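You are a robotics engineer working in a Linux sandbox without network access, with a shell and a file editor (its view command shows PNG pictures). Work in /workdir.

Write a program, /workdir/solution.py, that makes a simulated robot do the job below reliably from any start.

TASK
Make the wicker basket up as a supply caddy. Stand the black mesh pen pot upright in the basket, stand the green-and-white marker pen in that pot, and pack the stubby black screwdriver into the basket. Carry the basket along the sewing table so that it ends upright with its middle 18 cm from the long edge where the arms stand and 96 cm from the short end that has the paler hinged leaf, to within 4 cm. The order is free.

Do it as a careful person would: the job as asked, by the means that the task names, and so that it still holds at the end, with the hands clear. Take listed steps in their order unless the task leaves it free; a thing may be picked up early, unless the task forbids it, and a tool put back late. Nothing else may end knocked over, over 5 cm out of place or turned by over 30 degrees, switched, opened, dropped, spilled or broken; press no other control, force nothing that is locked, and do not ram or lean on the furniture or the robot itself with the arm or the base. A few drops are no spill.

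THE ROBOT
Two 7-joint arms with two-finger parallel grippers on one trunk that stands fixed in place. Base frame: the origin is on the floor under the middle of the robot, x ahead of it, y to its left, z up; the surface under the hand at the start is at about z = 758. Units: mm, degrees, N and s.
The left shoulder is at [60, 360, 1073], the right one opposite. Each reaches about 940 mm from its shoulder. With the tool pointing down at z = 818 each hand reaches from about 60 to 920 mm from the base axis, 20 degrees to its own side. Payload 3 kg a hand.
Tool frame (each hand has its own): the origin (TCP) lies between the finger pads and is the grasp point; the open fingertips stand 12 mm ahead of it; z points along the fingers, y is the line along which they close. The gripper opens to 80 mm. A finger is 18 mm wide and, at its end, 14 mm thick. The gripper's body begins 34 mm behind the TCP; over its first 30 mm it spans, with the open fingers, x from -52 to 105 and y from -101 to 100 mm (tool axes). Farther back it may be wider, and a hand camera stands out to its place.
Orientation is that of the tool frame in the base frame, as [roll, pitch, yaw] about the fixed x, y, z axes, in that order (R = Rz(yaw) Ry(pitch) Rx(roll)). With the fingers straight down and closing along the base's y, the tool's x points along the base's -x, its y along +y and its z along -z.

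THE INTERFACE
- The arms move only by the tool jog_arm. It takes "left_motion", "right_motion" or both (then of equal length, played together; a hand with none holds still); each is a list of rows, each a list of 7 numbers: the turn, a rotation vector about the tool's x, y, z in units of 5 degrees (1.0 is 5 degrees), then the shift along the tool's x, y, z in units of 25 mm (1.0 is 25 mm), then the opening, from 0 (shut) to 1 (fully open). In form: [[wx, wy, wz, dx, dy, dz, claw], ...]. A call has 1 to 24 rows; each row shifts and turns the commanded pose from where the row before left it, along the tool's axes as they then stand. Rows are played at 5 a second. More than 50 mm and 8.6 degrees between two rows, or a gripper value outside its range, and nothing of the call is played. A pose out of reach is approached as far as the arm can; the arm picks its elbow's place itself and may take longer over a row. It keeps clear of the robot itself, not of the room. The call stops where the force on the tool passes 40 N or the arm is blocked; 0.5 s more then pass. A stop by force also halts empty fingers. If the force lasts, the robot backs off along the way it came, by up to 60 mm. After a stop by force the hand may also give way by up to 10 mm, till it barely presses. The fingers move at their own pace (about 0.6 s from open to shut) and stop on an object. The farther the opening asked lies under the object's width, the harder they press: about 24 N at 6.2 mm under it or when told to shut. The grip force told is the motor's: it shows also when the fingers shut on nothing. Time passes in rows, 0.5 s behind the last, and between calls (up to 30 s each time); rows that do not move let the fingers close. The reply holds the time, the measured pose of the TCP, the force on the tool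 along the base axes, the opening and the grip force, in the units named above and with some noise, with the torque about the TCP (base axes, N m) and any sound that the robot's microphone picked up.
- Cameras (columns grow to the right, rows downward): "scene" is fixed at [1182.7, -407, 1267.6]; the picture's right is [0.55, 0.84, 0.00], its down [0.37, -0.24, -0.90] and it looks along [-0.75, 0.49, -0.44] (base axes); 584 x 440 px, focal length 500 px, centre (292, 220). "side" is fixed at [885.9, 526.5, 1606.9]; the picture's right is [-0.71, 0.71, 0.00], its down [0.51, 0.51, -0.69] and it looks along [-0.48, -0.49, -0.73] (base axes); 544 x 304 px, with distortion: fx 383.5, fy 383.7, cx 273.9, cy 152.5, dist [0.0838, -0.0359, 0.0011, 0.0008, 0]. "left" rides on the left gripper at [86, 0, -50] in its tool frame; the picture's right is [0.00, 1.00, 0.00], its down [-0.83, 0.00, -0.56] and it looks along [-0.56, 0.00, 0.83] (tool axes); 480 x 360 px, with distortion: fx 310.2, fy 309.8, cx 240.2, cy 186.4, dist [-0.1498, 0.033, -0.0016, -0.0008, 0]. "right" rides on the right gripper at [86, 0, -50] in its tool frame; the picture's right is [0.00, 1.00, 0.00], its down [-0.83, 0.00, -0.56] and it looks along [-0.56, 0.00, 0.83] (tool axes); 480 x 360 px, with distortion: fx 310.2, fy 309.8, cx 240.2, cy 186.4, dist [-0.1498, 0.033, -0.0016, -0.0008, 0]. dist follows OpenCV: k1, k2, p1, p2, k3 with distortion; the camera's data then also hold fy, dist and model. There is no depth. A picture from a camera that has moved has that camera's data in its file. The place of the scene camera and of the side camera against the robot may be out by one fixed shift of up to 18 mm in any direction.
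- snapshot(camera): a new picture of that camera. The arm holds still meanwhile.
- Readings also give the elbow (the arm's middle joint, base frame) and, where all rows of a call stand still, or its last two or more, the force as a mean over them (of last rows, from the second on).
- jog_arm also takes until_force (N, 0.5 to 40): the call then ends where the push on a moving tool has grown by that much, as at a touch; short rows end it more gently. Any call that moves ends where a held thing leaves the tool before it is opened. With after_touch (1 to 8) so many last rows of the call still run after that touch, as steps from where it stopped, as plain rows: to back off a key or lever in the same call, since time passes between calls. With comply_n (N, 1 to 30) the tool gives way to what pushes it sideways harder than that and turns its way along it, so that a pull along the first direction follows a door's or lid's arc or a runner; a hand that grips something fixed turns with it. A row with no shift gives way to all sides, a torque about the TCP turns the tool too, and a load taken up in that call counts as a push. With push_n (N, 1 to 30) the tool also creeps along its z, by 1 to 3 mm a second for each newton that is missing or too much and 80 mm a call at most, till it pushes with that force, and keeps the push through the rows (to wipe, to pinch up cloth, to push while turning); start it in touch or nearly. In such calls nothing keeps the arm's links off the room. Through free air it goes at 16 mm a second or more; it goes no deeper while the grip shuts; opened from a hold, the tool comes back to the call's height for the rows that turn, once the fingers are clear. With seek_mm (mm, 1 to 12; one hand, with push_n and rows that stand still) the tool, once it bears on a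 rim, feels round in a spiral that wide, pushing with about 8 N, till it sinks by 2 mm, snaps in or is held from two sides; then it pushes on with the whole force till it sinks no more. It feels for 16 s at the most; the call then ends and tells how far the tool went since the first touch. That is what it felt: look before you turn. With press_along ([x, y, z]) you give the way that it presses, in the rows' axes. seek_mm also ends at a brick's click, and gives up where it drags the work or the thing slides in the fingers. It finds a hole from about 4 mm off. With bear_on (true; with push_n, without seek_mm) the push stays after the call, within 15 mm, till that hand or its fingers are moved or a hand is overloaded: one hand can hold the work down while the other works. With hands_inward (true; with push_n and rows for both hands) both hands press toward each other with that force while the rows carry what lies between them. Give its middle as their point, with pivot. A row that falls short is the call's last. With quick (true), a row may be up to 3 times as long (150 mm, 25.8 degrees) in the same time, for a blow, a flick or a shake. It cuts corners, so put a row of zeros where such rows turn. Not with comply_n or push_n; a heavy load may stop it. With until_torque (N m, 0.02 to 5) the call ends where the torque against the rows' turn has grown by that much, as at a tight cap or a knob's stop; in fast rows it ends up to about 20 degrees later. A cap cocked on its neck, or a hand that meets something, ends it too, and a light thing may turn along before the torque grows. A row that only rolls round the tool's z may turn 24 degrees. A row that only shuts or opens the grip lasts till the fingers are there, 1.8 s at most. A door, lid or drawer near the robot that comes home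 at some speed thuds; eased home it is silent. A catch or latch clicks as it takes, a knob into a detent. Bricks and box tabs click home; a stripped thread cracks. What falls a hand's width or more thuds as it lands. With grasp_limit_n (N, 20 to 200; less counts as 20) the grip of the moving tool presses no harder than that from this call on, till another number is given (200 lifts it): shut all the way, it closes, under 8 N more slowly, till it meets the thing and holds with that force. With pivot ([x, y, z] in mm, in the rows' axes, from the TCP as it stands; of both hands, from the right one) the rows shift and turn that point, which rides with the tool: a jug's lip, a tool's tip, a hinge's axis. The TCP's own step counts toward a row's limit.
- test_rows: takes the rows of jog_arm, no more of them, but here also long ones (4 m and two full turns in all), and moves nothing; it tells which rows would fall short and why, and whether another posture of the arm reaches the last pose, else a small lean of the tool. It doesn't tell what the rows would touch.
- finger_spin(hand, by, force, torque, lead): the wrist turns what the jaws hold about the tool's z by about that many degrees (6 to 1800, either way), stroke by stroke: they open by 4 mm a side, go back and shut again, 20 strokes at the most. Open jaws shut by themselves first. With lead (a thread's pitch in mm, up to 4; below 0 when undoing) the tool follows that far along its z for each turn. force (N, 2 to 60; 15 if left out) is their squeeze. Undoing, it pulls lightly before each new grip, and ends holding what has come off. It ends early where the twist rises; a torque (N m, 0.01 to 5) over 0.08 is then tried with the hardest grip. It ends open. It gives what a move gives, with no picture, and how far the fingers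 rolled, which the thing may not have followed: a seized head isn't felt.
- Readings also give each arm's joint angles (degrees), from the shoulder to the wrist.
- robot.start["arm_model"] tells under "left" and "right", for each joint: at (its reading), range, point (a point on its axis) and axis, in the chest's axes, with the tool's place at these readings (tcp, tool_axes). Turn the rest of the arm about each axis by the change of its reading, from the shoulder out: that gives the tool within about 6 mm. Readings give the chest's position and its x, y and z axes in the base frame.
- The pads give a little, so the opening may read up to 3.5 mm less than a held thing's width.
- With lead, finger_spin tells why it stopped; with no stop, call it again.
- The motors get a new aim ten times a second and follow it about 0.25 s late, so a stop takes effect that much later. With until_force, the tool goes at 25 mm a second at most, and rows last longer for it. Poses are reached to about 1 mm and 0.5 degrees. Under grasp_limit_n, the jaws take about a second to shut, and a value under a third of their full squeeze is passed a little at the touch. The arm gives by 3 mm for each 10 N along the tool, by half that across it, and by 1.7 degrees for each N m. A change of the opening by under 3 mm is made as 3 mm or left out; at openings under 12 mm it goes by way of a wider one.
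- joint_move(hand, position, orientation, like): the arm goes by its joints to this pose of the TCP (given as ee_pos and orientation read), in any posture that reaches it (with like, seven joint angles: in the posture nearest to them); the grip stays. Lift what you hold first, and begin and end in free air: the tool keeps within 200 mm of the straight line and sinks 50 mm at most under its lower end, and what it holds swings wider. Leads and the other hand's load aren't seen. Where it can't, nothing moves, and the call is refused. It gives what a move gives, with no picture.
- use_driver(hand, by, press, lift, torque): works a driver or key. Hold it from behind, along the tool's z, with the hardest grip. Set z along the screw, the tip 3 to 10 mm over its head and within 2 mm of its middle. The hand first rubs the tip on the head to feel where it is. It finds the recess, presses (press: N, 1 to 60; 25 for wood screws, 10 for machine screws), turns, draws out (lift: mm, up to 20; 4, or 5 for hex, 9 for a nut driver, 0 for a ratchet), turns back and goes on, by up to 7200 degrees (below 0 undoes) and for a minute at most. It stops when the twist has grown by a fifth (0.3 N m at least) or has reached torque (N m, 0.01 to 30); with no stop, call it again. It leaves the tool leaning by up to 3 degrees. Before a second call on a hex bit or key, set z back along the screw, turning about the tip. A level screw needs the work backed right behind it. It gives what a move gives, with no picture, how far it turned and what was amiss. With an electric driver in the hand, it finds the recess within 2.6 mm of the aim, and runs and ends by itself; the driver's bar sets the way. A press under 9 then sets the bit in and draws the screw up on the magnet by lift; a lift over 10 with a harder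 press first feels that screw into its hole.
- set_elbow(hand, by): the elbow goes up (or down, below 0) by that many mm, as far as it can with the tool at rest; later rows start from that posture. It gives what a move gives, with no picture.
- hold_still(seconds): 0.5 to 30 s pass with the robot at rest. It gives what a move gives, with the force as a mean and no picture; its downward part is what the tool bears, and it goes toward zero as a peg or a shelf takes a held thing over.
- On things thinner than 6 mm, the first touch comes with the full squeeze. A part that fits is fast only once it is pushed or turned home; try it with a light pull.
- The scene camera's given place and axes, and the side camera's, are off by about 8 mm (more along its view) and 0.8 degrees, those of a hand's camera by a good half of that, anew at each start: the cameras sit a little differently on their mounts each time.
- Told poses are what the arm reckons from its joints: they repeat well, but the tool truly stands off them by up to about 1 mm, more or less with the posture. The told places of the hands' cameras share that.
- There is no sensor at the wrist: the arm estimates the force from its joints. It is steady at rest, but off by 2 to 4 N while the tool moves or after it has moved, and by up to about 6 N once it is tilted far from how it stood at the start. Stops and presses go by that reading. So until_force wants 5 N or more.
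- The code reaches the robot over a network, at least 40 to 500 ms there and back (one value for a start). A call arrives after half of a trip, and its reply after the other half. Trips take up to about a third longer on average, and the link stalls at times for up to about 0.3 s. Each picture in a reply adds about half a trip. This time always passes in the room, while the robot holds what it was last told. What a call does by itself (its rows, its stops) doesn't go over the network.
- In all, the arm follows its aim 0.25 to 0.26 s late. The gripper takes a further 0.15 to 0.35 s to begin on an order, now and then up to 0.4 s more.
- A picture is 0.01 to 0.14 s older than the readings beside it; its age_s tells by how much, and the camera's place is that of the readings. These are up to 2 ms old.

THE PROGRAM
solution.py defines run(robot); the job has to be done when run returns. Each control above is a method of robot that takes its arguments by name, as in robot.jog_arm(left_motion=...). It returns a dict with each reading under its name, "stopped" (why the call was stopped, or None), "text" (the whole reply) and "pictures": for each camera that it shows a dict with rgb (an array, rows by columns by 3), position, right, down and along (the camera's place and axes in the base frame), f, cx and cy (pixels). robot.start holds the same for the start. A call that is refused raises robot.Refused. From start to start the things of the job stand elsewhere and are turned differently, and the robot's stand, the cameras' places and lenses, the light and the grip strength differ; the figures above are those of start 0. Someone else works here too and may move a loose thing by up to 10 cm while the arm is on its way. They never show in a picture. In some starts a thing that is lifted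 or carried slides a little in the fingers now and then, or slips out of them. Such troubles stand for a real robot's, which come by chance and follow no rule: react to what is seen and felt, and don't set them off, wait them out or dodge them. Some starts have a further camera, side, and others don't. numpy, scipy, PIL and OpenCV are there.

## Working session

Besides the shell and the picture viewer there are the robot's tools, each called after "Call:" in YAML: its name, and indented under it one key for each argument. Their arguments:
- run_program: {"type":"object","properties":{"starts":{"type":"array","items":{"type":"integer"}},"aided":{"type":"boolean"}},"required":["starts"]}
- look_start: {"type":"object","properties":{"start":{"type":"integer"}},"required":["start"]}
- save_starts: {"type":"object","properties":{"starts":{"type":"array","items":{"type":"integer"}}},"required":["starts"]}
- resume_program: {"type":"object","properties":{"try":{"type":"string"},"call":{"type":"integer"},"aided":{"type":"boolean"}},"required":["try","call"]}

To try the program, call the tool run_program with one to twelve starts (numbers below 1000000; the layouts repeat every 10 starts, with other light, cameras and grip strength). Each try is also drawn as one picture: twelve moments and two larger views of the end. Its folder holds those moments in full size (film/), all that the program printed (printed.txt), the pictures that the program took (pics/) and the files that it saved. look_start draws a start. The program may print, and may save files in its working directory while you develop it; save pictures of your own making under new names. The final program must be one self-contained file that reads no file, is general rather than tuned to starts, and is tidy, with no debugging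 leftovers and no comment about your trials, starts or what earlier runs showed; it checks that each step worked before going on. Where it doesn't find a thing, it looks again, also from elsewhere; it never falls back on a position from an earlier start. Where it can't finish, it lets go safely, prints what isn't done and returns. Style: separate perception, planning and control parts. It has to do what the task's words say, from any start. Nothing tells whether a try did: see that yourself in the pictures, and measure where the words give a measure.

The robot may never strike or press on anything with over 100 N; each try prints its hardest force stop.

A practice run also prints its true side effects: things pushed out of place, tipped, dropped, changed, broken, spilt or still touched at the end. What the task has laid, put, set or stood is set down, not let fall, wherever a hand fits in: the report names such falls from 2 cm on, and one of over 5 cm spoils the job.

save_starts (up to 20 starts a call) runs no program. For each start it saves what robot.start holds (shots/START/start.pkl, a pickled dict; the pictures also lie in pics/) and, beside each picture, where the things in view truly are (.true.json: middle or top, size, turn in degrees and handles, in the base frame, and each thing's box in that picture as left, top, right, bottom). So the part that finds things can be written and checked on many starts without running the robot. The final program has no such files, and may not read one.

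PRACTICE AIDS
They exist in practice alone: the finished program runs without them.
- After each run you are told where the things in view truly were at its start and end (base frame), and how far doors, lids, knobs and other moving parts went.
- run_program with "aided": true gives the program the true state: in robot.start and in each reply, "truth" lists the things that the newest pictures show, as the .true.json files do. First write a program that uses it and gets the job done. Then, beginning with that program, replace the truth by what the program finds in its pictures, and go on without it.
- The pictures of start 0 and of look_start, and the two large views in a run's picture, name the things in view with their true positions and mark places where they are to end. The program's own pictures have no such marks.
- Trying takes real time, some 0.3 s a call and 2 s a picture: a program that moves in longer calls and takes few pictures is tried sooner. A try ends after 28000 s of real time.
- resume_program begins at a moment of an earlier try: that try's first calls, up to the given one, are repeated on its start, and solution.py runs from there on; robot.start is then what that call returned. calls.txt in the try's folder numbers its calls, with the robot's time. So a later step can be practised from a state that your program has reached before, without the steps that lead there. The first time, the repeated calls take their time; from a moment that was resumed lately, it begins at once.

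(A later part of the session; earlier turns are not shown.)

```bash
cd /workdir; sed -n 260,500p dev/src/20_planning.py
```

```text
    others = [thing.kind for thing in scene.contents() if thing.kind != kind]
    for group in [*([other] for other in others), others]:
        if plan_any_grasp(scene.minus(*group), kind):
            for other in group:
                if grasps := plan_any_grasp(scene, other):
                    return other, grasps
    return None


def plan_correction(scene, before, option):
    """The same grasp on the thing as it lies now, or None if that takes more than a small step."""
    thing = scene.things[before.kind]
    pose = moved_with(option.pose, before, thing)
    small = length(pose[:3] - option.pose[:3]) < 25 and thing.axis @ before.axis > np.cos(np.radians(15))
    room = scene.room_for_hand(pose, option.opening, touched=thing.kind)
    return replace(option, pose=pose) if small and room > 1 else None


def plan_packing(scene, hand, load):
    """Ways to set the screwdriver or the pot on the basket's floor."""
    basket = scene.things[BASKET]
    if load.kind == DRIVER:
        along, across, headings = grid([-DRIVER_OFF_MIDDLE, 0, DRIVER_OFF_MIDDLE], np.arange(-40, 41, 8),
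                                       heading_of(basket.axis) + np.arange(-90, 631, 180)).T
        liking = 1.5 * np.abs(along)
    else:
        along, across, headings = grid(np.arange(-80, 81, 8), [-32, -16, 0, 16, 32], HEADINGS[::2]).T
        liking = -0.35 * np.hypot(along, across) - 0.02 * np.abs(headings - 180)
    points = (basket.origin + np.outer(along, basket.axis) + np.outer(across, np.cross(UP, basket.axis))
              + UP * (BASKET_FLOOR + RESTING_HEIGHT[load.kind]))
    poses = holding(load, points, headings)
    room = np.minimum(scene.room_for_hand(poses, RELEASE[load.kind]), scene.room_for_load(poses, load))
    return ranked(scene, hand, poses, room, liking - 0.02 * length(points - SHOULDER[hand]))


def plan_standing(scene, hand, load):
    """Ways to lower the marker into the pot, so that it comes to lean where no hand will have to be."""
    floor = scene.things[POT].origin + UP * POT_FLOOR
    depth, play = POT_HEIGHT - POT_FLOOR, POT_RADIUS - POT_WALL - CAP_RADIUS
    headings, leans = grid(HEADINGS, [8, 12, 16, 20]).T
    sway = depth / 2 * np.tan(np.radians(leans))
    feet = floor + unit(headings) * sway[:, None]
    rising = normalised(UP * depth - 2 * unit(headings) * sway[:, None])
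    poses = holding(load, feet + rising * MARKER_HALF, headings, leans - 90)
    room = np.minimum(scene.room_for_hand(poses, RELEASE[MARKER], touched=POT), play - sway + 3)

    def room_to_carry(heading):
        leaning = normalised(UP * depth - unit(heading) * (play + 12))
        later = scene.plus(Thing(MARKER, floor + unit(heading) * 12 + leaning * MARKER_HALF, leaning))
        carries = plan_carry(later, later.things[BASKET])
        return carries[0].merit if carries else -40.0

    prospects = {heading: room_to_carry(heading) for heading in set(headings % 360)}
    return ranked(scene, hand, poses, room, [0.5 * prospects[heading % 360] for heading in headings], rising)


def plan_putting_down(scene, hand, load, near):
    """Ways to set a held thing on a free part of the table, where a hand can take it again with ease."""
    from_edge, from_end, headings = grid([120, 160, 200], np.arange(150, TABLE_LENGTH - 150, 50), HEADINGS[::2]).T
    points = scene.table.place(from_edge, from_end) + UP * RESTING_HEIGHT[load.grip]
    poses = holding(load, points, headings)
    inside_edge = scene.table.coordinates(placed_spheres(load.spheres(), poses))[0].min(axis=-1)
    room = np.min([scene.room_for_hand(poses, FULL_OPENING), scene.room_for_load(poses, load), inside_edge - 60], axis=0)
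    room[scene.things[BASKET].covers(points)] = 0
    liking = 0.5 * np.minimum(scene.distance(points + UP * 40) - 160, 0) - 0.03 * length(points - near) + 0.05 * from_edge
    if load.grip != STRADDLED_POT:
        return ranked(scene, hand, poses, room, liking - 0.05 * np.abs(headings - 180))
    facing_arm = (tool_axes(poses) @ load.axis) @ unit(180 + 45 * SIDE[hand])
    options = ranked(scene, hand, poses, room, liking + 30 * facing_arm)[:200]
    sequels = [plan_grasp(scene.plus(load.carried_to(option.pose)), POT, righting_grasps) for option in options]
    return [replace(option, merit=option.merit + (sequel[0].merit if sequel else -100)) for option, sequel in zip(options, sequels)]


def moved_with(poses, before, after):
    """Where tool poses go that ride with a thing from one place to another."""
    turn = wrapped(heading_of(after.axis) - heading_of(before.axis))
    poses = np.array(poses, float)
    poses[..., :3] = after.origin + (poses[..., :3] - before.origin) @ Rotation.from_euler("z", turn, degrees=True).as_matrix().T
    poses[..., 3] += turn
    return poses


def carry_routes(poses, before, after):
    """Waypoints in step for the two hands, so that they keep their distance while the basket turns."""
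    turn = wrapped(heading_of(after.axis) - heading_of(before.axis))
    count = int(max(length(after.origin - before.origin) / 8, abs(turn) / 1.5, 1)) + 1
    shares = (1 - np.cos(np.linspace(0, np.pi, count + 1)[1:])) / 2
    places = [replace(before, origin=before.origin + (after.origin - before.origin) * share,
                      axis=unit(heading_of(before.axis) + turn * share)) for share in shares]
    return {hand: [moved_with(pose, before, place) for place in places] for hand, pose in poses.items()}


def plan_tipping(scene, kind):
    """The way down which the thing has to slide toward the basket's middle, and the lift that such a slope needs."""
    basket = scene.things[BASKET]
    place = basket.level_coordinates(scene.things[kind].spheres()[:, :3].mean(axis=0))
    way = np.argmax(np.abs(place) / (BASKET_FOOT - 65))
    downhill = -np.sign(place[way]) * [basket.axis, np.cross(UP, basket.axis)][way]
    return downhill, BASKET_FOOT[way] * np.sin(np.radians(SLIDING_SLOPE)) + 10


def tipping_routes(poses, downhill):
    """Waypoints in step for the two hands, which slowly tip what they hold and level it again."""
    pivot = np.mean(list(poses.values()), axis=0)[:3]

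    def tipped(pose, slope):
        turn = Rotation.from_rotvec(np.cross(UP, downhill) * slope, degrees=True)
        roll, pitch, heading = (turn * Rotation.from_matrix(tool_axes(pose))).as_euler("xyz", degrees=True)
        return np.r_[pivot + turn.apply(pose[:3] - pivot), pose[3] + wrapped(heading - pose[3]), -pitch, wrapped(roll - 180)]

    slopes = np.r_[np.linspace(0, SLIDING_SLOPE, 19), np.full(3, SLIDING_SLOPE), np.linspace(SLIDING_SLOPE, 0, 10)]
    return {hand: [tipped(pose, slope) for slope in slopes] for hand, pose in poses.items()}


@dataclass(frozen=True, eq=False)
class Carry:
    """Where each hand takes the basket's rim, and where the basket goes."""
    grips: dict
    target: Thing
    merit: float


def plan_carry(scene, target):
    """Ways to carry the basket there, with the hands on opposite points of its rim."""
    if any(target.covers(thing.spheres()[:, :3], 10).any() for thing in scene.loose()):
        return []
    basket = scene.things[BASKET]
    arrived = scene.with_basket_at(target)
    frame = np.stack([basket.axis, np.cross(UP, basket.axis)])
    holds = ([((RIM_GRIP_AT[0], offset), 0, offset) for offset in (0, -25, 25, -50, 50)]
             + [((offset, RIM_GRIP_AT[1]), 90, 40 + abs(offset) / 4) for offset in (-70, 70, -95, 95)])
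    carries = []
    for place, facing, awkward in holds:
        offset, outward = np.array(place) @ frame, heading_of(basket.axis) + facing
        way = 1 if unit(outward)[1] > 0 else -1
        grips = {}
        for hand in HANDS:
            end = way * SIDE[hand]
            turns, laps = grid([-90, 90], [-360, 0, 360, 720]).T
            poses = posed(at_height(basket.origin + end * offset, RIM_GRIP_Z), outward + 90 - 90 * end + turns + laps,
                          0.0, np.sign(turns) * WALL_FLARE)
            later = moved_with(poses, basket, target)
            fitting = (reach_margin(hand, poses) > 0) & (reach_margin(hand, later) > 0)
            poses, later = poses[fitting], later[fitting]
            if len(poses):
                room = np.minimum(scene.room_for_hand(poses, OPENING[BASKET], touched=BASKET),
                                  arrived.room_for_hand(later, OPENING[BASKET], touched=BASKET))
                grips[hand] = ranked(scene, hand, poses, room, ease(hand, later) - 0.01 * np.abs(poses[:, 3] - 180))
        if all(grips.get(hand) for hand in HANDS):
            best = {hand: grips[hand][0] for hand in HANDS}
            carries.append(Carry(best, target, min(option.merit for option in best.values()) - 0.1 * abs(awkward)))
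    return best_first(carries)


def plan_making_room(scene, kind, grasps):
    """A short carry of the basket after which a hand fits at the thing with one of those grasps, or None."""
    basket = scene.things[BASKET]
    loose = np.vstack([thing.spheres() for thing in scene.loose()])

    def gap(shift, lift):
        spheres = loose[loose[:, 2] + loose[:, 3] > TABLE_Z + lift]
        return (box_distance(basket.level_coordinates(spheres[:, :3] - shift), BASKET_RIM) - spheres[:, 3]).min(initial=np.inf)

    shifts = at_height(grid(np.arange(-60, 61, 30), np.arange(-240, 241, 40)), 0.0)
    best = None
    for shift in shifts[np.argsort(length(shifts))][1:]:
        target = replace(basket, origin=basket.origin + shift)
        depth = np.abs(np.stack([target.axis, np.cross(UP, target.axis)]) @ scene.table.inward) @ BASKET_FOOT
        on_table = depth < scene.table.coordinates(target.origin)[0] < MACHINE_FROM - 115 - depth
        gaps = [gap(shift * part, CARRY_LIFT) for part in np.linspace(0, 1, 5)]
        if not (on_table and min(gaps) > min(gaps[0], 15) - 2 and gap(shift, 0) > 20):
            continue
        arrived = scene.with_basket_at(target)
        options = plan_grasp(arrived, kind, grasps)
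        carries = plan_carry(scene, target) if options else []
        if carries:
            room = arrived.room_for_hand(options[0].pose, options[0].opening + 30, touched=kind)
            merit = options[0].merit + min(room, ROOM_AMPLE) + carries[0].merit - 0.1 * length(shift)
            best = max(best or (merit, target), (merit, target), key=lambda entry: entry[0])


def plan_goal(scene, view):
    """The basket at its goal: square to the table, and a little aside where that keeps it off other things."""
    basket, table = scene.things[BASKET], scene.table
    heading = heading_of(basket.axis) - wrapped(heading_of(basket.axis) - heading_of(table.inward), 90)
    shifts = grid(*[np.arange(-16, 17, 4)] * 2)
    shifts = shifts[length(shifts) <= 17]
    middles = table.place(*(shifts + GOAL).T)
    around = grid(np.arange(-180, 181, 4), np.arange(-130, 131, 4))
    weights = ramp(box_distance(around, BASKET_FOOT), 22, 2)
    points = middles[:, None] + around @ np.stack([unit(heading), unit(heading + 90)])
    clutter = ramp(clutter_at(view, points), 0.5, 0.9) * (table.coordinates(points)[0] > 10)
    return Thing(BASKET, middles[(clutter @ weights + 0.6 * length(shifts)).argmin()], unit(heading))


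def interpolated(start, waypoints, step, turn):
    """Poses from the start through the waypoints, at most so far (mm) and so much turned (degrees) apart."""
    poses = [np.asarray(start, float)]
    for waypoint in waypoints:
        change = waypoint - poses[-1]
        count = int(np.ceil(max(length(change[:3]) / step, length(change[3:]) / turn, 1e-6)))
        poses.extend(np.linspace(poses[-1], waypoint, count + 1)[1:])
    return np.array(poses)


def plan_lifting(scene, option, load, height):
    """Waypoints for lifting a load off the table. Where there is room, it is drawn in from the edge while still low."""
    start = option.backed_off(FIRST_LIFT)
    for distance in np.arange(WELL_INSIDE - scene.table.coordinates(load.carried_to(start).origin)[0], 10, -25):
        waypoints = shifted([shifted(start, UP * 10), option.backed_off(height)], scene.table.inward * distance)
        poses = interpolated(start, waypoints, 15, 10)
        if min(scene.room_under_way(option.hand, poses, load), reach_margin(option.hand, poses).min()) > ROOM_AMPLE:
            return waypoints
    return [option.backed_off(height)]


def plan_routes(scene, hand, start, end, load):
    """Lists of waypoints between two poses in free air, the lowest and most direct first."""
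    wanted = min(ROOM_AMPLE, scene.room_under_way(hand, np.array([start, end]), load) - 2)
    twist = abs(end[3] - start[3])
    routes = []
    for z in np.arange(min(start[2], end[2]), TABLE_Z + 380, 30):
        first, last = (np.r_[pose[:2], max(pose[2], z), pose[3:]] for pose in (start, end))
        middle = (first + last) / 2
        middle[:2] += (SHOULDER[hand][:2] + [430, -100 * SIDE[hand]] - middle[:2]) * min(twist / 300, 0.6)
        middle[4:] *= 0.3
        for detour, waypoints in ((0, [first, last, end]), (40, [first, middle, last, end])):
            poses = interpolated(start, waypoints, 20, 10)
            strain = max(20 - reach_margin(hand, poses).min(), 0)
            crowding = max(wanted - scene.room_under_way(hand, poses, load), 0)
            routes.append((z + detour + 4 * strain + 100 * crowding, waypoints))
    return [waypoints for _, waypoints in sorted(routes + [(np.inf, [end])], key=lambda route: route[0])]
```

```bash
cd /workdir; cat dev/src/30_control.py
```

```text
# ======================================================================================
# Control: poses become rows for the arms; the replies are checked
# ======================================================================================

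TRAVEL_STEP, LOADED_STEP, FEELING_STEP, TOUCHING_STEP = 36.0, 24.0, 5.0, 2.5     # mm a row
TURN_STEP, MOST_ROWS = 7.0, 24
TOUCH_FORCE = 6.0
HELD_WIDTH = {DRIVER: (24.0, 42.0), POT: (1.2, 10.0), STRADDLED_POT: (60.0, 79.5), MARKER: (12.0, 23.0), BASKET: (3.0, 22.0)}


def rows_through(poses, opening):
    """The rows of jog_arm that lead through the poses."""
    axes = tool_axes(poses)
    turns = Rotation.from_matrix(np.swapaxes(axes[:-1], 1, 2) @ axes[1:]).as_rotvec(degrees=True)
    shifts = np.einsum("nij,ni->nj", axes[:-1], np.diff(poses[:, :3], axis=0))
    return np.c_[turns / 5, shifts / 25, np.full(len(turns), opening / FULL_OPENING)].tolist()


class Rig:
    """The two arms with their grippers and cameras."""

    def __init__(self, robot):
        self.robot = robot
        self.readings = dict(robot.start)
        self.asked = {hand: FULL_OPENING for hand in HANDS}
        self.loads = {}        # hand -> what it holds, in its tool frame
        self.tints = {hand: wood_tint(robot.start["pictures"][hand]["rgb"]) for hand in HANDS}
        self.camera_shifts = {hand: [] for hand in HANDS}      # as found in each of its first pictures

    def pose(self, hand):
        """The measured pose; the last joint tells how many times the heading has gone round."""
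        position = np.array(self.readings[f"{hand}_ee_pos"], float)
        roll, pitch, yaw = self.readings[f"{hand}_orientation"]
        about = heading_of(position - SHOULDER[hand]) + 180 + SIDE[hand] * self.readings[f"{hand}_joint angles"][6]
        return np.r_[position, about + wrapped(yaw - about), -pitch, wrapped(roll - 180)]

    def opening(self, hand):
        return self.readings[f"{hand}_opening"]

    def has_lost_load(self, hand):
        return self.opening(hand) < HELD_WIDTH[self.loads[hand].grip][0]

    def spheres(self, hand):
        """Rows of centre and radius for the hand's body and its forearm, in the base frame."""
        pose = self.pose(hand)
        wrist = pose[:3] - WRIST_BEHIND * tool_axes(pose)[:, 2]
        forearm = np.linspace(wrist, self.readings[f"{hand}_elbow"], 7)
        return np.vstack([np.c_[placed_spheres(HAND_BODY, pose), HAND_BODY[:, 3]], np.c_[forearm, np.full(len(forearm), 70.0)]])

    def view(self, hand, fresh=True):
        """A picture from the hand's camera, with the camera's place corrected and the robot masked out."""
        if fresh:
            self.readings.update(self.robot.snapshot(camera=hand))
        picture, pose, opening = self.readings["pictures"][hand], self.pose(hand), self.opening(hand)
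        shifts = self.camera_shifts[hand]
        if len(shifts) < 5 and hand not in self.loads:
            shifts.append(find_camera_shift(View(picture, self.tints[hand]), pose, opening))
        fingers = finger_spheres(opening)
        own = np.c_[placed_spheres(fingers, pose), fingers[:, 3] + 2.5]
        return View(picture, self.tints[hand], tool_axes(pose) @ np.median(shifts, axis=0),
                    np.vstack([own, self.spheres(OTHER[hand]) + [0, 0, 0, 8]]))

    def reaches(self, hand, waypoints):
        """Whether the robot itself expects the hand to get through the waypoints."""
        poses = interpolated(self.pose(hand), waypoints, 150, 40)
        picks = np.unique(np.linspace(0, len(poses) - 1, MOST_ROWS + 1).round().astype(int))
        try:
            verdict = self.robot.test_rows(**{f"{hand}_motion": rows_through(poses[picks], self.asked[hand])})
        except self.robot.Refused:
            return False
        return not any("fall short" in key for key in verdict)

    def play(self, rows, **options):
        """Play each hand's rows together; returns why they were stopped, or None."""
        count = max(len(sequence) for sequence in rows.values())
        padded = {hand: sequence + [[0.0] * 6 + sequence[-1][6:]] * (count - len(sequence)) for hand, sequence in rows.items()}
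        for first in range(0, count, MOST_ROWS):
            try:
                reply = self.robot.jog_arm(**{f"{hand}_motion": sequence[first:first + MOST_ROWS]
                                              for hand, sequence in padded.items()}, **options)
            except self.robot.Refused as refusal:
                raise Setback(f"a move was refused: {refusal}") from refusal
            self.readings.update(reply)
            if reply["stopped"]:
                return reply["stopped"]
        return None

    def follow(self, routes, step, **options):
        """Move the hands through their waypoints; returns why they were stopped, or None."""
        stopped = self.play({hand: rows_through(interpolated(self.pose(hand), waypoints, step, TURN_STEP), self.asked[hand])
                             for hand, waypoints in routes.items()}, **options)
        for hand, load in self.loads.items():
            if self.has_lost_load(hand):
                raise Setback(f"the {load.kind} has left the {hand} hand")
        return stopped

    def move(self, routes, step=None, **options):
        """Move through free air, and make sure that the hands have arrived."""
        step = step or (LOADED_STEP if any(hand in self.loads for hand in routes) else TRAVEL_STEP)
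        stopped = self.follow(routes, step, **options)
        if stopped:
            raise Obstruction(f"a move was stopped: {stopped}")
        for hand, waypoints in routes.items():
            miss = self.pose(hand) - waypoints[-1]
            if length(miss[:3]) > 10 or length(miss[3:]) > 5:
                raise Obstruction(f"the {hand} hand fell short of its aim")

    def creep(self, routes):
        """Move slowly near things, and give up at any touch."""
        self.move(routes, FEELING_STEP, until_force=TOUCH_FORCE + 2)

    def feel(self, routes):
        """Move gently until something is touched; returns whether it was."""
        return self.follow(routes, TOUCHING_STEP, until_force=TOUCH_FORCE) is not None

    def set_opening(self, hands, opening):
        for hand in hands:
            self.asked[hand] = opening
            self.loads.pop(hand, None)
        self.play({hand: [[0.0] * 6 + [opening / FULL_OPENING]] for hand in hands})

    def grip(self, hands, thing):
        """Shut the fingers on the thing and make sure that they hold something of its width."""
        self.set_opening(hands, 0.0)
        loads = {hand: thing.seen_from(self.pose(hand)) for hand in hands}
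        for hand, load in loads.items():
            narrowest, widest = HELD_WIDTH[load.grip]
            askew = abs(load.axis[1]) if load.kind in RODS else 0.0
            if not narrowest <= self.opening(hand) <= widest + 35 * askew:
                raise Obstruction(f"the {hand} hand has missed the {thing.kind}")
        self.loads.update(loads)
```

```bash
cd /workdir; cat dev/src/40_task.py
```

```text
# ======================================================================================
# The job: looking, and the steps that put perception, planning and control together
# ======================================================================================

SURVEY_SPOTS = [((560, 560), (560, -400)), ((540, 250), (540, -680)), ((480, 760), (560, -120))]   # left and right camera
SURVEY_Z, SURVEY_PITCH = 1250.0, 25.0
RESTING = {hand: np.array([400.0, 560.0 * SIDE[hand], 1100.0, 180.0, 0.0, 0.0]) for hand in HANDS}
WAITING = {hand: np.array([690.0, 500.0 * SIDE[hand], 1000.0]) for hand in HANDS}      # with a load: over the table
HOVERS = {DRIVER: (125.0, 50.0), MARKER: (125.0, 50.0), POT: (110.0, 50.0), BASKET: (150.0, 55.0)}
LOOK_DISTANCE = {BASKET: 420.0, POT: 330.0, DRIVER: 300.0, MARKER: 300.0}
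NEARBY = 130.0                 # a thing is first looked for this far round its last place
SAME_PLACE = 20.0
MOST_SAG = 35.0                # a load may hang this much lower than it was taken
EARLY_TOUCH = {DRIVER: 30.0, POT: 15.0, MARKER: 17.0}      # in the caddy, a touch any higher may be on another thing
CLEAR_Z, LOADED_CLEAR_Z = TABLE_Z + 135.0, TABLE_Z + 235.0     # a hand this high is above everything
MOST_TRIES, MOST_STEPS = 10, 40    # for one thing, and in all
STEPS = {DRIVER: "pack the screwdriver into the basket", POT: "stand the pen pot in the basket",
         MARKER: "stand the marker in the pot", BASKET: "carry the basket to its place"}


class Job:
    def __init__(self, robot):
        self.rig = Rig(robot)
        self.scene = None
        self.doubts = set()    # things that may no longer be where the scene has them
        self.tries = Counter()
        self.aim = None        # the pose that a hand last set out to work at
        self.shunned = []      # such poses that could not be reached

    # ---- Getting about ----

    def travel(self, hand, pose, onward=()):
        """Take the hand to the pose if it can get there and through the onward poses; returns whether it went."""
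        start = self.rig.pose(hand)
        for route in plan_routes(self.scene, hand, start, pose, self.rig.loads.get(hand))[:3]:
            if arm_gap(hand, interpolated(start, [*route, *onward], 40, 20), self.rig.spheres(OTHER[hand])).min() < 30:
                self.rest(OTHER[hand])
            if self.rig.reaches(hand, [*route, *onward]):
                if hand not in self.rig.loads:
                    self.rig.asked[hand] = FULL_OPENING
                self.rig.move({hand: route})
                return True
        return False

    def rest(self, hand):
        """Take the hand out of the way, to its own side."""
        start, load = self.rig.pose(hand), self.rig.loads.get(hand)
        end = np.r_[WAITING[hand], 180.0, start[4:]] if load else RESTING[hand]
        if length(start - end) > 10:
            self.rig.move({hand: plan_routes(self.scene, hand, start, end, load)[0]})

    def try_to_approach(self, options, distance):
        """Go to that distance from the best option that is within reach, and return it, or None."""
        for option in best_first(shunning(options, self.shunned))[:12]:
            self.aim = option.pose
            if self.travel(option.hand, option.backed_off(distance), [option.pose] if distance else []):
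                return option
        return None

    def approach(self, options, distance):
        option = self.try_to_approach(options, distance)
        if not option:
            raise Setback("no pose that has room is within reach")
        return option

    def free_hands(self):
        return [hand for hand in HANDS if hand not in self.rig.loads]

    # ---- Looking ----

    def look_at(self, point, distance, along=None):
        """A view of the point by a free hand, or None if no hand gets there."""
        options = [replace(option, merit=option.merit - 0.02 * length(option.pose[:3] - self.rig.pose(hand)[:3]))
                   for hand in self.free_hands()
                   for option in plan_look(self.scene, hand, point, distance, self.rig.pose(hand)[3], along)]
        option = self.try_to_approach(best_first(options), 0)
        return option and self.rig.view(option.hand)

    def surveys(self):
        """Views of the whole table from high up, a few at a time."""
        for spots in SURVEY_SPOTS:
            routes = {}
            for hand in self.free_hands():
                pose = np.r_[spots[HANDS.index(hand)], SURVEY_Z, 180.0, SURVEY_PITCH, 0.0]
                start = self.rig.pose(hand)
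                routes[hand] = [shifted(start, UP * max(1060 - start[2], 0)), shifted(pose, -tool_axes(pose) @ CAMERA_AT)]
            self.rig.follow(routes, TRAVEL_STEP)
            yield [self.rig.view(hand) for hand in routes]

    def get_bearings(self):
        """Find the table and the basket, and note where the small things seem to be."""
        views = [self.rig.view(hand, fresh=False) for hand in HANDS]
        for more in self.surveys():
            views += more
            table = find_table(views[2:])
            basket = table and max((find_basket(view, table.spots(20), ALL_ROUND) for view in views), key=sureness)
            if basket and sureness(basket) > 0:
                break
        else:
            raise Setback("the table's corner or the basket is nowhere to be seen")
        self.scene = Scene(table, {BASKET: basket})
        self.doubts = {BASKET}
        for kind in (POT, DRIVER, MARKER):
            thing = max((find_thing(view, kind, table.spots(7), self.scene.things) for view in views), key=sureness)
            if sureness(thing) > 0:
                self.scene = self.scene.plus(thing)
            else:
                self.doubts.add(kind)

    def sight(self, view, kind, around=None, enough=0.0):
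        """Look for the thing in the view, near its last place; if it is there, put it into the scene."""
        if around is None and kind not in self.scene.things:
            return False
        known = self.scene.things.get(kind)
        thing = find_near(view, kind, known.origin if around is None else around, NEARBY, self.scene.table, self.scene.things)
        as_expected = known and displacement(known, thing) < SAME_PLACE / 2 and known.axis @ thing.axis > 0.95
        if sureness(thing) <= (LIKELY if as_expected else enough) or (kind == BASKET and not view.shows(thing.origin)):
            return False
        self.scene = self.scene.with_basket_at(thing) if kind == BASKET else self.scene.plus(thing)
        return True

    def locate(self, kind, enough=0.0):
        """Find the thing close up: where it was, else anywhere on the table. Returns the view that shows it, or None."""
        def hints():
            basket = self.scene.things[BASKET]
            if kind in self.scene.things:
                yield self.scene.things[kind].origin, LOOK_DISTANCE[kind]
                yield self.scene.things[kind].origin, LOOK_DISTANCE[kind] + 100
            for views in self.surveys():
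                guesses = [find_thing(view, kind, self.scene.table.spots(7), self.scene.things) for view in views]
                yield from ((guess.origin, LOOK_DISTANCE[kind]) for guess in sorted(guesses, key=sureness, reverse=True)
                            if sureness(guess) > LIKELY)
            for along, across in ((0, 0), (0, 1), (0, -1), (1, 0), (-1, 0)):
                yield basket.origin + BASKET_RIM * [along, across] @ [basket.axis, np.cross(UP, basket.axis)], LOOK_DISTANCE[kind]

        for point, distance in hints():
            view = self.look_at(at_height(point, TABLE_Z), distance)
            guess = view and kind == POT and find_near(view, kind, point, NEARBY, self.scene.table, self.scene.things)
            if guess and not guess.upright and sureness(guess) > LIKELY:       # from above, its two ends look alike
                point = guess.origin + guess.axis * POT_HEIGHT / 2
                view = self.look_at(point, distance - 80, along=heading_of(guess.axis))
            if view and self.sight(view, kind, point, enough):
                return view
        return None

    def review(self):
        """Find again whatever may have moved; a small thing that is not found is left out of the scene."""
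        view = None
        for hand in self.rig.loads:
            self.rest(hand)
        for kind in (BASKET, POT, DRIVER, MARKER):
            if kind in self.doubts - {load.kind for load in self.rig.loads.values()} and not (view and self.sight(view, kind)):
                view = self.locate(kind)
                if not view and kind == BASKET:
                    raise Setback("the basket is nowhere to be seen")
                if not view:
                    self.scene = self.scene.minus(kind)
            self.doubts.discard(kind)

    def watch(self, hand):
        """Have the hand stand by with the basket in its camera's sight."""
        options = plan_watch(self.scene, hand)
        if not any(length(option.pose - self.rig.pose(hand)) < 40 for option in options):
            busy = self.rig.spheres(OTHER[hand])
            self.try_to_approach([option for option in options
                                  if not self.rig.loads or arm_gap(hand, option.pose, busy) > 30], 0)

    def undisturbed(self, hand, kinds):
        """Whether the other hand's camera shows the things, and a marker in this hand, as they were noted.
        What has moved is noted anew."""
        view, before, load = self.rig.view(OTHER[hand]), self.scene, self.rig.loads[hand]
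        for kind in kinds:
            if self.sight(view, kind) and displacement(before.things[kind], self.scene.things[kind]) > SAME_PLACE:
                return False
            self.scene = before
        if load.kind == MARKER:
            seated = find_held_marker(view, self.rig.pose(hand), load)
            if seated.score > SURE["held marker"] and seated.axis @ load.axis < np.cos(np.radians(6)):
                self.rig.loads[hand] = seated
                return False
        return True

    # ---- Steps ----

    def pick_up(self, kind, options):
        """Take the thing in one of these ways, following it with the hand's camera on the way down. Returns the hand."""
        self.doubts.add(kind)
        high, low = HOVERS[kind]
        option = self.approach(options, high)
        hand = option.hand
        self.rig.set_opening([hand], option.opening)
        for distance, next_distance in ((high, low), (low, 0.0)):
            before = self.scene.things[kind]
            if not self.sight(self.rig.view(hand), kind):
                raise Setback(f"the {kind} is not where it was")
            option = plan_correction(self.scene, before, option)
            if not option:
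                self.doubts.discard(kind)
                raise Setback(f"the {kind} has been moved")
            self.rig.creep({hand: [option.backed_off(distance), option.backed_off(next_distance)]})
        self.rig.grip([hand], self.scene.things[kind])
        riding = [MARKER] if kind == POT and MARKER in self.scene.things and self.scene.things[MARKER].upright else []
        self.scene = self.scene.minus(kind, *riding)
        self.doubts.update(riding)
        width = self.rig.opening(hand)
        self.rig.creep({hand: [option.backed_off(FIRST_LIFT)]})
        if abs(self.rig.opening(hand) - width) > 2.5:
            self.set_down(option, 20.0)
            raise Setback(f"the {kind} did not sit firmly in the fingers")
        self.rig.move({hand: plan_lifting(self.scene, option, self.rig.loads[hand], high)})
        return hand

    def set_down(self, option, early):
        """Lower the load the last of its way, till it rests, at most so much early; then let go and back off."""
        hand, load = option.hand, self.rig.loads[option.hand]
        self.rig.creep({hand: [option.backed_off(early + 5)]})
        self.rig.feel({hand: [option.backed_off(-12)]})
        pose = self.rig.pose(hand)
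        if (pose[:3] - option.pose[:3]) @ option.way_out > early:
            raise Obstruction(f"the {load.kind} has met something on its way down")
        self.scene = self.scene.plus(load.carried_to(option.pose))
        self.doubts.add(load.kind)
        self.rig.set_opening([hand], RELEASE[load.grip])
        self.rig.creep({hand: [shifted(pose, UP * 45)]})
        self.rig.move({hand: [shifted(pose, UP * 125)]})

    def put_down(self, hand):
        """Set the hand's load on a free part of the table."""
        options = plan_putting_down(self.scene, hand, self.rig.loads[hand], self.rig.pose(hand)[:3])
        self.set_down(self.approach(options, 60), MOST_SAG)

    def put_in(self, kind, grasps):
        """Take the thing to its place in the caddy, while the other hand watches that the place stays put."""
        plan, watched = (plan_standing, [BASKET, POT]) if kind == MARKER else (plan_packing, [BASKET])
        self.watch(OTHER[grasps[0].hand])
        hand = self.pick_up(kind, grasps)
        self.doubts.update(watched)
        for _ in range(4):
            option = self.approach(plan(self.scene, hand, self.rig.loads[hand]), 125)
            self.watch(OTHER[hand])
            if self.undisturbed(hand, watched):
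                self.rig.creep({hand: [option.backed_off(95)]})
                if self.undisturbed(hand, watched):
                    return self.set_down(option, EARLY_TOUCH[kind])
                self.rig.move({hand: [option.backed_off(125)]})
        raise Setback("things do not keep still")

    def lift_basket(self, target, height):
        """Take the basket by its rim with both hands, so that they can bring it to the target, and lift it."""
        self.doubts.update([BASKET], (thing.kind for thing in self.scene.contents()))
        carries = plan_carry(self.scene, target)
        if not carries:
            raise Setback("something is in the way of the basket or of the hands at its rim")
        grips, basket = carries[0].grips, self.scene.things[BASKET]
        high, low = HOVERS[BASKET]
        for hand in HANDS * 2:         # one hand may send the other out of its way
            if length(self.rig.pose(hand) - grips[hand].backed_off(high)) > 15:
                self.approach([grips[hand]], high)
        self.rig.set_opening(HANDS, OPENING[BASKET])
        for next_height in (low, 0.0):
            if not rim_in_place([self.rig.view(hand) for hand in HANDS], basket):
                raise Setback("the basket is not where it was")
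            self.rig.creep({hand: [grips[hand].backed_off(next_height)] for hand in HANDS})
        self.rig.grip(HANDS, basket)
        self.rig.move({hand: [shifted(self.rig.pose(hand), UP * height)] for hand in HANDS}, 6)
        return {hand: self.rig.pose(hand) for hand in HANDS}

    def carry(self, target):
        self.rig.move(carry_routes(self.lift_basket(target, CARRY_LIFT), self.scene.things[BASKET], target))
        self.lower_basket()

    def tip_basket(self, downhill, lift):
        """Tip the basket in the air, so that what lies against one wall slides away from it."""
        routes = tipping_routes(self.lift_basket(self.scene.things[BASKET], lift), downhill)
        if not all(self.rig.reaches(hand, route) for hand, route in routes.items()):
            raise Obstruction("the hands cannot tip the basket")
        self.rig.move(routes)
        self.lower_basket()

    def lower_basket(self):
        """Lower each end of the basket that is held till it stands, let go and back off."""
        def down(hands):
            return {hand: [np.r_[at_height(self.rig.pose(hand), RIM_GRIP_Z - 8), self.rig.pose(hand)[3:]]] for hand in hands}

        holders = list(self.rig.loads)
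        self.note_place(holders[0])
        self.rig.feel(down(holders))
        for hand in holders:
            if self.rig.pose(hand)[2] > RIM_GRIP_Z + 4:
                self.rig.feel(down([hand]))
        self.rig.set_opening(holders, RELEASE[BASKET])
        self.rig.creep({hand: [shifted(self.rig.pose(hand), UP * 45)] for hand in holders})
        self.rig.move({hand: [shifted(self.rig.pose(hand), UP * 100)] for hand in holders})

    def note_place(self, hand):
        """Put the hand's load into the scene, on the table right under where it is held."""
        thing = self.rig.loads[hand].carried_to(self.rig.pose(hand))
        thing = replace(thing, origin=at_height(thing.origin, TABLE_Z))
        self.doubts.add(thing.kind)
        if thing.kind == BASKET:
            self.scene = self.scene.with_basket_at(replace(thing, axis=unit(heading_of(thing.axis))))
        else:
            self.scene = self.scene.plus(thing)

    def deliver(self):
        """Carry the basket to its goal, after a look at what lies there."""
        view = self.look_at(self.scene.table.place(GOAL[0] + 40, GOAL[1] + 60), 440)
        if not view:
            raise Setback("no camera gets a view of the basket's place")
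        self.carry(plan_goal(self.scene, view))

    def bring_within_reach(self, kind):
        """Move what is in the way of a proper grasp of the thing, or lay the thing itself in a better place."""
        packed = [thing.kind for thing in self.scene.contents()]
        if kind == DRIVER and POT in packed and (grasps := plan_any_grasp(self.scene, POT)):
            self.put_down(self.pick_up(POT, grasps))
        elif kind in RODS and kind not in packed and (target := plan_making_room(self.scene, kind, proper_grasps)):
            self.carry(target)
        elif grasps := plan_grasp(self.scene, kind, makeshift_grasps):
            self.put_down(self.pick_up(kind, grasps))
        elif kind in packed and (unpacking := plan_unpacking(self.scene, kind)):
            self.put_down(self.pick_up(*unpacking))
        elif kind in packed:
            self.tip_basket(*plan_tipping(self.scene, kind))
        elif target := plan_making_room(self.scene, kind, makeshift_grasps):
            self.carry(target)
        else:
            self.tries[kind] += MOST_TRIES // 2
            self.doubts.update([BASKET, kind])
            raise Setback(f"no hand fits at the {kind}")

    def back_off(self):
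        """Set the basket down if it is still held, and lift the hands off the work."""
        for hand in list(self.rig.loads):
            if self.rig.has_lost_load(hand):
                self.note_place(hand)
                del self.rig.loads[hand]
        if any(load.kind == BASKET for load in self.rig.loads.values()):
            self.lower_basket()
        for hand in HANDS:
            if hand not in self.rig.loads and self.rig.asked[hand] == 0:
                self.rig.set_opening([hand], min(self.rig.opening(hand) + 30, FULL_OPENING))
            pose = self.rig.pose(hand)
            clear = LOADED_CLEAR_Z if hand in self.rig.loads else CLEAR_Z
            if pose[2] < clear - 10:
                self.rig.follow({hand: [shifted(pose, UP * (clear - pose[2]))]}, 12)

    def withdraw(self):
        """Leave the work with empty hands; a load that found no better place is lowered where it is."""
        for hand in list(self.rig.loads):
            pose = self.rig.pose(hand)
            with suppress(Setback):
                self.rig.feel({hand: [shifted(pose, UP * (TABLE_Z + 10 - pose[2]))]})
            self.rig.set_opening([hand], FULL_OPENING)
        for hand in HANDS if self.scene else ():
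            with suppress(Setback):
                self.rest(hand)

    # ---- The whole ----

    def undone(self):
        """What is still to be done, by the scene as it was last seen, in the order of doing it."""
        if not self.scene:
            return list(STEPS)
        packed = {thing.kind: thing for thing in self.scene.contents()}
        pot, marker = packed.get(POT), packed.get(MARKER)
        off_goal = length(np.array(self.scene.table.coordinates(self.scene.things[BASKET].origin)) - GOAL)
        done = {DRIVER: DRIVER in packed, POT: pot and pot.upright,
                MARKER: pot and marker and marker.upright, BASKET: off_goal < GOAL_SLACK}
        return [kind for kind in STEPS if kind in self.doubts or not done[kind]]

    def next_thing(self):
        """The thing to deal with next, or None if all is done or given up."""
        undone = self.undone()
        if any(thing.kind == MARKER and not thing.upright for thing in self.scene.contents()):
            undone.insert(0, MARKER)   # the other things may have to stay out till it has been fetched
        elif POT in undone and MARKER in undone:
            undone.remove(MARKER)
        return next((kind for kind in undone if self.tries[kind] < MOST_TRIES), None)

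    def do_next_step(self):
        """Do the first thing that is still to be done; returns False if there is none."""
        self.back_off()
        if not self.scene:
            self.get_bearings()
        self.review()
        if self.rig.loads:
            self.put_down(*self.rig.loads)
            return True
        kind = self.next_thing()
        if not kind:
            return False
        self.tries[kind] += 1
        if kind == BASKET:
            self.deliver()
        elif kind not in self.scene.things and not self.locate(kind, LIKELY / 2):      # a second, less strict search
            self.tries[kind] = MOST_TRIES
            raise Setback(f"the {kind} is nowhere to be seen")
        elif not (kind == MARKER and POT in self.undone()) and (grasps := plan_grasp(self.scene, kind, proper_grasps)):
            self.put_in(kind, grasps)
        else:
            self.bring_within_reach(kind)
        return True

    def learn_from(self, setback):
        """After an obstruction, the basket may have been moved, and the same pose is not tried first again."""
        if isinstance(setback, Obstruction) and self.aim is not None:
            self.doubts.add(BASKET)
            self.shunned.append(self.aim)


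def run(robot):
    job = Job(robot)
    for _ in range(MOST_STEPS):
        try:
            if not job.do_next_step():
                break
        except Setback as setback:
            print(f"Setback: {setback}.")
            job.learn_from(setback)
    job.withdraw()
    for kind in job.undone():
        print(f"Not done: {STEPS[kind]}.")
    if not job.undone():
        print("Done: the caddy is made up and stands at its place.")
```

```bash
cd /workdir; cat dev/t_inb.py; cat dev/exp_go.py; cat dev/exp_base.py; cat dev/exp.sh; cat dev/harness.py; cat dev/t_plan.py | head -60
```

```text
import sys, time; sys.path.insert(0,'/workdir/dev')
from sol import *
from multiprocessing import Pool
tab=Table(np.array([480,750,758.]),unit(0.)); b=Thing(BASKET,np.array([647,167,758.]),unit(88.))
def mk(al,ac,yaw): return Thing(MARKER,b.origin+al*b.axis+ac*np.cross(UP,b.axis)+UP*17,unit(88.+yaw))
def one(a):
    m=mk(*a); ends=b.level_coordinates(m.origin+np.outer([-60,60],m.axis))
    if (box_distance(ends,BASKET_FOOT-13)>-6).any(): return ' '
    o=plan_grasp(Scene(tab,{BASKET:b,MARKER:m}),MARKER,makeshift_grasps)
    return '.' if not o else '#' if any(x.opening<80 for x in o) else 'w'
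if __name__=='__main__':
    t=time.time(); print([one(a) for a in [(80,-21,-74),(-2,-54,18),(-68,4,89),(99,-19,-62),(-49,-74,-6),(-2,-77,3)]],time.time()-t)
    P=Pool(2)
    for yaw in (0,10,20,40,65,90):
        print('yaw',yaw,'cols along 0..120 step 20; rows across -60..60')
        for ac in range(-60,61,20): print('  ',''.join(P.map(one,[(al,ac,yaw) for al in range(0,121,20)])))
_whole = run
def run(robot):
    resumed_job(robot); _whole(robot)

def resumed_job(robot):
    start = dict(robot.start); pics = {}
    for h in HANDS:
        r = robot.snapshot(camera=h); pics.update(r["pictures"]); start.update(r)
    start["pictures"] = pics; robot.start = start
    return Job(robot)
def true_scene(tf):
    T = _S['truth']; b = T['finished-work basket']
    return Scene(Table(np.array([tf[0] - 180, tf[1] + 860, TABLE_Z]), unit(0.)), {BASKET: Thing(BASKET, at_height(b['centre'], TABLE_Z), unit(b['yaw']))})
#!/bin/bash
# exp.sh FILE: solution.py = library + experiment (defines run) + harness
cd /workdir; dev/build.sh lib; (cat dev/sol.py; cat dev/exp_base.py; cat $1; cat dev/harness.py) > solution.py
# ---------------- development harness (not part of the final program) ----------------
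import pickle as _pickle, time as _time, traceback as _tb, builtins as _b, sys as _sys
np.set_printoptions(precision=1, suppress=True, linewidth=200)
_log = open('log.txt', 'w')
_S = {'truth': {}, 'n': 0, 't': 0.0, 'view': 0}
_NAMES = {BASKET: 'finished-work basket', POT: 'pen pot', MARKER: 'marker pen', DRIVER: 'stubby screwdriver'}
def _L(*a):
    _log.write(('%3d %5.1f ' % (_S['n'], _S['t'])) + ' '.join(map(str, a)) + '\n'); _log.flush()
def print(*a):
    _L('PRINT', *a); _b.print('[%d]' % _S['n'], *a)
def _take(r):
    t = r.get('truth')
    if t:
        for x in (t['things'] if isinstance(t, dict) else t): _S['truth'][x['name']] = x
    _S['t'] = r.get('time', _S['t'])
def _true(kind):
    t = _S['truth'].get(_NAMES[kind])
    return t and (np.array(t['handles'][0] if kind == DRIVER else t['centre']), t['yaw'], t['tilt'])
def _desc(th):
    o = th.origin + (th.axis * 49 if th.kind == POT else 0)
    s = '%s score %.2f at %s hd %.0f el %.0f' % (th.kind, th.score, o, heading_of(th.axis), np.degrees(np.arcsin(np.clip(th.axis[2], -1, 1))))
    t = _true(th.kind)
    if t: s += ' ERR %s %.0f (tilt %s)' % ((o - t[0])[:2 if th.kind == BASKET else 3], 0 if th.kind == POT else wrapped(heading_of(th.axis) - t[1], 180), t[2])
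    return s
class _Robot:
    def __init__(s, r): s._r = r; s.start = r.start; s.Refused = r.Refused; _take(r.start)
    def __getattr__(s, name):
        def call(**kw):
            _S['n'] += 1
            r = getattr(s._r, name)(**kw); _take(r)
            if name == 'test_rows':
                if r['text'] != 'every row is in reach': _L('test', r['text'][:200])
            elif name == 'jog_arm':
                for h in HANDS:
                    if h + '_motion' in kw:
                        _L(' jog', h, len(kw[h + '_motion']), 'uf' if 'until_force' in kw else '', r[h + '_ee_pos'], r[h + '_orientation'], 'F', r[h + '_contact_force'], 'o', r[h + '_opening'], 'q7', r[h + '_joint angles'][6], ('STOP ' + r['stopped']) if r['stopped'] else '')
                if _S['truth']: _L('   true', [(k[:3], *map(str, _true(k))) for k in _NAMES if _true(k)])
                for k in r:
                    if 'sound' in k or 'hear' in k: _L('SOUND', k, r[k])
            return r
        return call
def _wrap(name, show):
    f = globals()[name]
    def g(*a, **k):
        t = _time.process_time(); r = f(*a, **k); _L(name, show(r, *a), '%.1fs' % (_time.process_time() - t)); return r
    globals()[name] = g
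_wrap('find_thing', lambda r, v, *a: 'v%d ' % v._id + _desc(r))
_wrap('find_table', lambda r, *a: r and (r.corner, heading_of(r.inward), 'goal', r.place(*GOAL), _S['truth'].get('table front', {}).get('top')))
_wrap('find_held_marker', lambda r, v, pose, e: 'v%d slope %.0f (%.0f) o %s (%s) ' % (v._id, level_pitch(r), level_pitch(e), r.origin, e.origin) + _desc(r.carried_to(pose)))
_wrap('rim_in_place', lambda r, *a: r)
_wrap('plan_goal', lambda r, sc, *a: (r.origin, heading_of(r.axis), np.array(sc.table.coordinates(r.origin))))
_wrap('find_camera_shift', lambda r, *a: r)
_view = Rig.view
def _view2(s, hand, fresh=True):
    v = _view(s, hand, fresh); _S['view'] += 1; v._id = _S['view']
    p = dict(s.readings['pictures'][hand]); p['rgb'] = cv2.imencode('.png', p['rgb'])[1]
    with open('views.pkl', 'ab') as f:
        _pickle.dump(dict(id=v._id, call=_S['n'], hand=hand, picture=p, tint=s.tints[hand], shift=np.median(s.camera_shifts[hand], axis=0), truth=dict(_S['truth']), caller=_sys._getframe(1).f_code.co_name,
                          readings={k: x for k, x in s.readings.items() if k.startswith(HANDS)}, loads={h: (l.kind, l.origin, l.axis) for h, l in s.loads.items()}), f)
    return v
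Rig.view = _view2
for _m in ('pick_up', 'set_down', 'put_in', 'carry', 'tip_basket', 'locate', 'bring_within_reach', 'put_down', 'rest', 'watch', 'look_at', 'review'):
    def _mk(name, f):
        def g(s, *a, **k):
            _L('>>', name, *[x if isinstance(x, (str, np.ndarray)) else x.pose if isinstance(x, Option) else x.origin if isinstance(x, Thing) else '' for x in a]); return f(s, *a, **k)
        return g
    if hasattr(Job, _m): setattr(Job, _m, _mk(_m, getattr(Job, _m)))
_run = run
def run(robot):
    try: _run(_Robot(robot))
    except Exception:
        _L(_tb.format_exc()); raise
import sys, json, time
sys.path.insert(0,'/workdir/dev')
from sol import *
np.set_printoptions(precision=0,suppress=True,linewidth=160)
def scene_of(s):
    T={}
    for c in ('scene','left','right'):
        T.update({x['name']:x for x in json.load(open(f'shots/{s}/pics/000_{c}.true.json'))['things']})
    tf=T['table front']['top']; table=Table(np.array([tf[0]-180,tf[1]+860,TABLE_Z]),unit(0.))
    b=T['finished-work basket']; m=T['marker pen']; d=T['stubby screwdriver']
    return Scene(table,{BASKET:Thing(BASKET,at_height(b['centre'],TABLE_Z),unit(b['yaw'])),POT:Thing(POT,at_height(T['pen pot']['centre'],TABLE_Z),UP),
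        MARKER:Thing(MARKER,np.array(m['centre']),unit(m['yaw'])),DRIVER:Thing(DRIVER,np.array(d['handles'][0]),unit(d['yaw']))})
if __name__=='__main__':
  for s in sys.argv[1:]:
    sc=scene_of(s); print('==',s,{k[:3]:(t.origin[:2],round(float(heading_of(t.axis)))) for k,t in sc.things.items()})
    for kind in (DRIVER,POT,MARKER):
        t0=time.time(); g=plan_grasp(sc,kind,proper_grasps)
        if not g:
            m=plan_grasp(sc,kind,makeshift_grasps); print("  makeshift",m and (m[0].hand,m[0].pose,m[0].merit,sc.room_for_hand(m[0].pose,OPENING[kind],kind)))
            tg=plan_making_room(sc,kind,proper_grasps); print('  room',tg and tg.origin-sc.things[BASKET].origin,'%.1fs'%(time.time()-t0))
            sc=sc.with_basket_at(tg); g=plan_grasp(sc,kind,proper_grasps) or plan_grasp(sc,kind,makeshift_grasps)
        g=g[0]; load=sc.things[kind].seen_from(g.pose); r=sc.room_for_hand(g.pose,OPENING[kind],kind); sc=sc.minus(kind)
        p=(plan_standing(sc,g.hand,load) if kind==MARKER else plan_packing(sc,g.hand,load))[0]
        th=load.carried_to(p.pose)
        print(' ',kind[:6],g.hand,g.pose,'room %.0f reach %.0f'%(r,reach_margin(g.hand,g.pose)),'->',p.pose,'room %.0f/%.0f reach %.0f'%(sc.room_for_hand(p.pose,RELEASE[kind],POT if kind==MARKER else None),sc.room_for_load(p.pose,load),reach_margin(p.hand,p.pose)),'at',sc.things[BASKET].level_coordinates(th.origin),'%.1fs'%(time.time()-t0))
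        if kind==MARKER:
            h=p.pose[3]; lean=normalised(UP*91-unit(h)*39); th=Thing(MARKER,sc.things[POT].origin+UP*7+unit(h)*12+lean*67,lean)
        sc=sc.plus(th)
    b=sc.things[BASKET]; hd=heading_of(b.axis)-wrapped(heading_of(b.axis),90)
    c=plan_carry(sc,Thing(BASKET,sc.table.place(*GOAL),unit(hd)))
    print('  carry',[(h,b.level_coordinates(o.pose[:3]),o.pose[3:],round(float(sc.room_for_hand(o.pose,44,BASKET)))) for h,o in c[0].grips.items()] if c else None, c and round(c[0].merit))
```

```bash
cd /workdir; ls runs/024_start1000 runs/024_start1000/pics | head -40; cat runs/024_start1000/calls.txt | head -20
```

```text
runs/024_start1000:
calls.txt
film
film.png
pics
printed.txt
solution.py

runs/024_start1000/pics:
000_left.json
000_left.png
000_right.json
000_right.png
000_scene.json
000_scene.png
000_side.json
000_side.png
002_left.json
002_left.png
003_right.json
003_right.png
007_left.json
007_left.png
016_right.json
016_right.png
018_right.json
018_right.png
028_left.json
028_left.png
030_left.json
030_left.png
041_right.json
041_right.png
049_left.json
049_left.png
051_left.json
051_left.png
060_right.json
060_right.png
063_right.json
1 3.6 s jog_arm
2 3.8 s snapshot
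3 4.4 s snapshot
4 15.4 s test_rows
5 19.3 s jog_arm
6 19.5 s snapshot
7 20.5 s test_rows
8 25.4 s jog_arm
9 25.7 s test_rows
10 29.4 s jog_arm
11 30.7 s jog_arm
12 30.9 s snapshot
13 35.5 s jog_arm
14 35.7 s snapshot
15 39.4 s jog_arm
16 41.5 s jog_arm
17 43.2 s jog_arm
18 44.9 s jog_arm
19 45.2 s test_rows
20 48.9 s jog_arm
```

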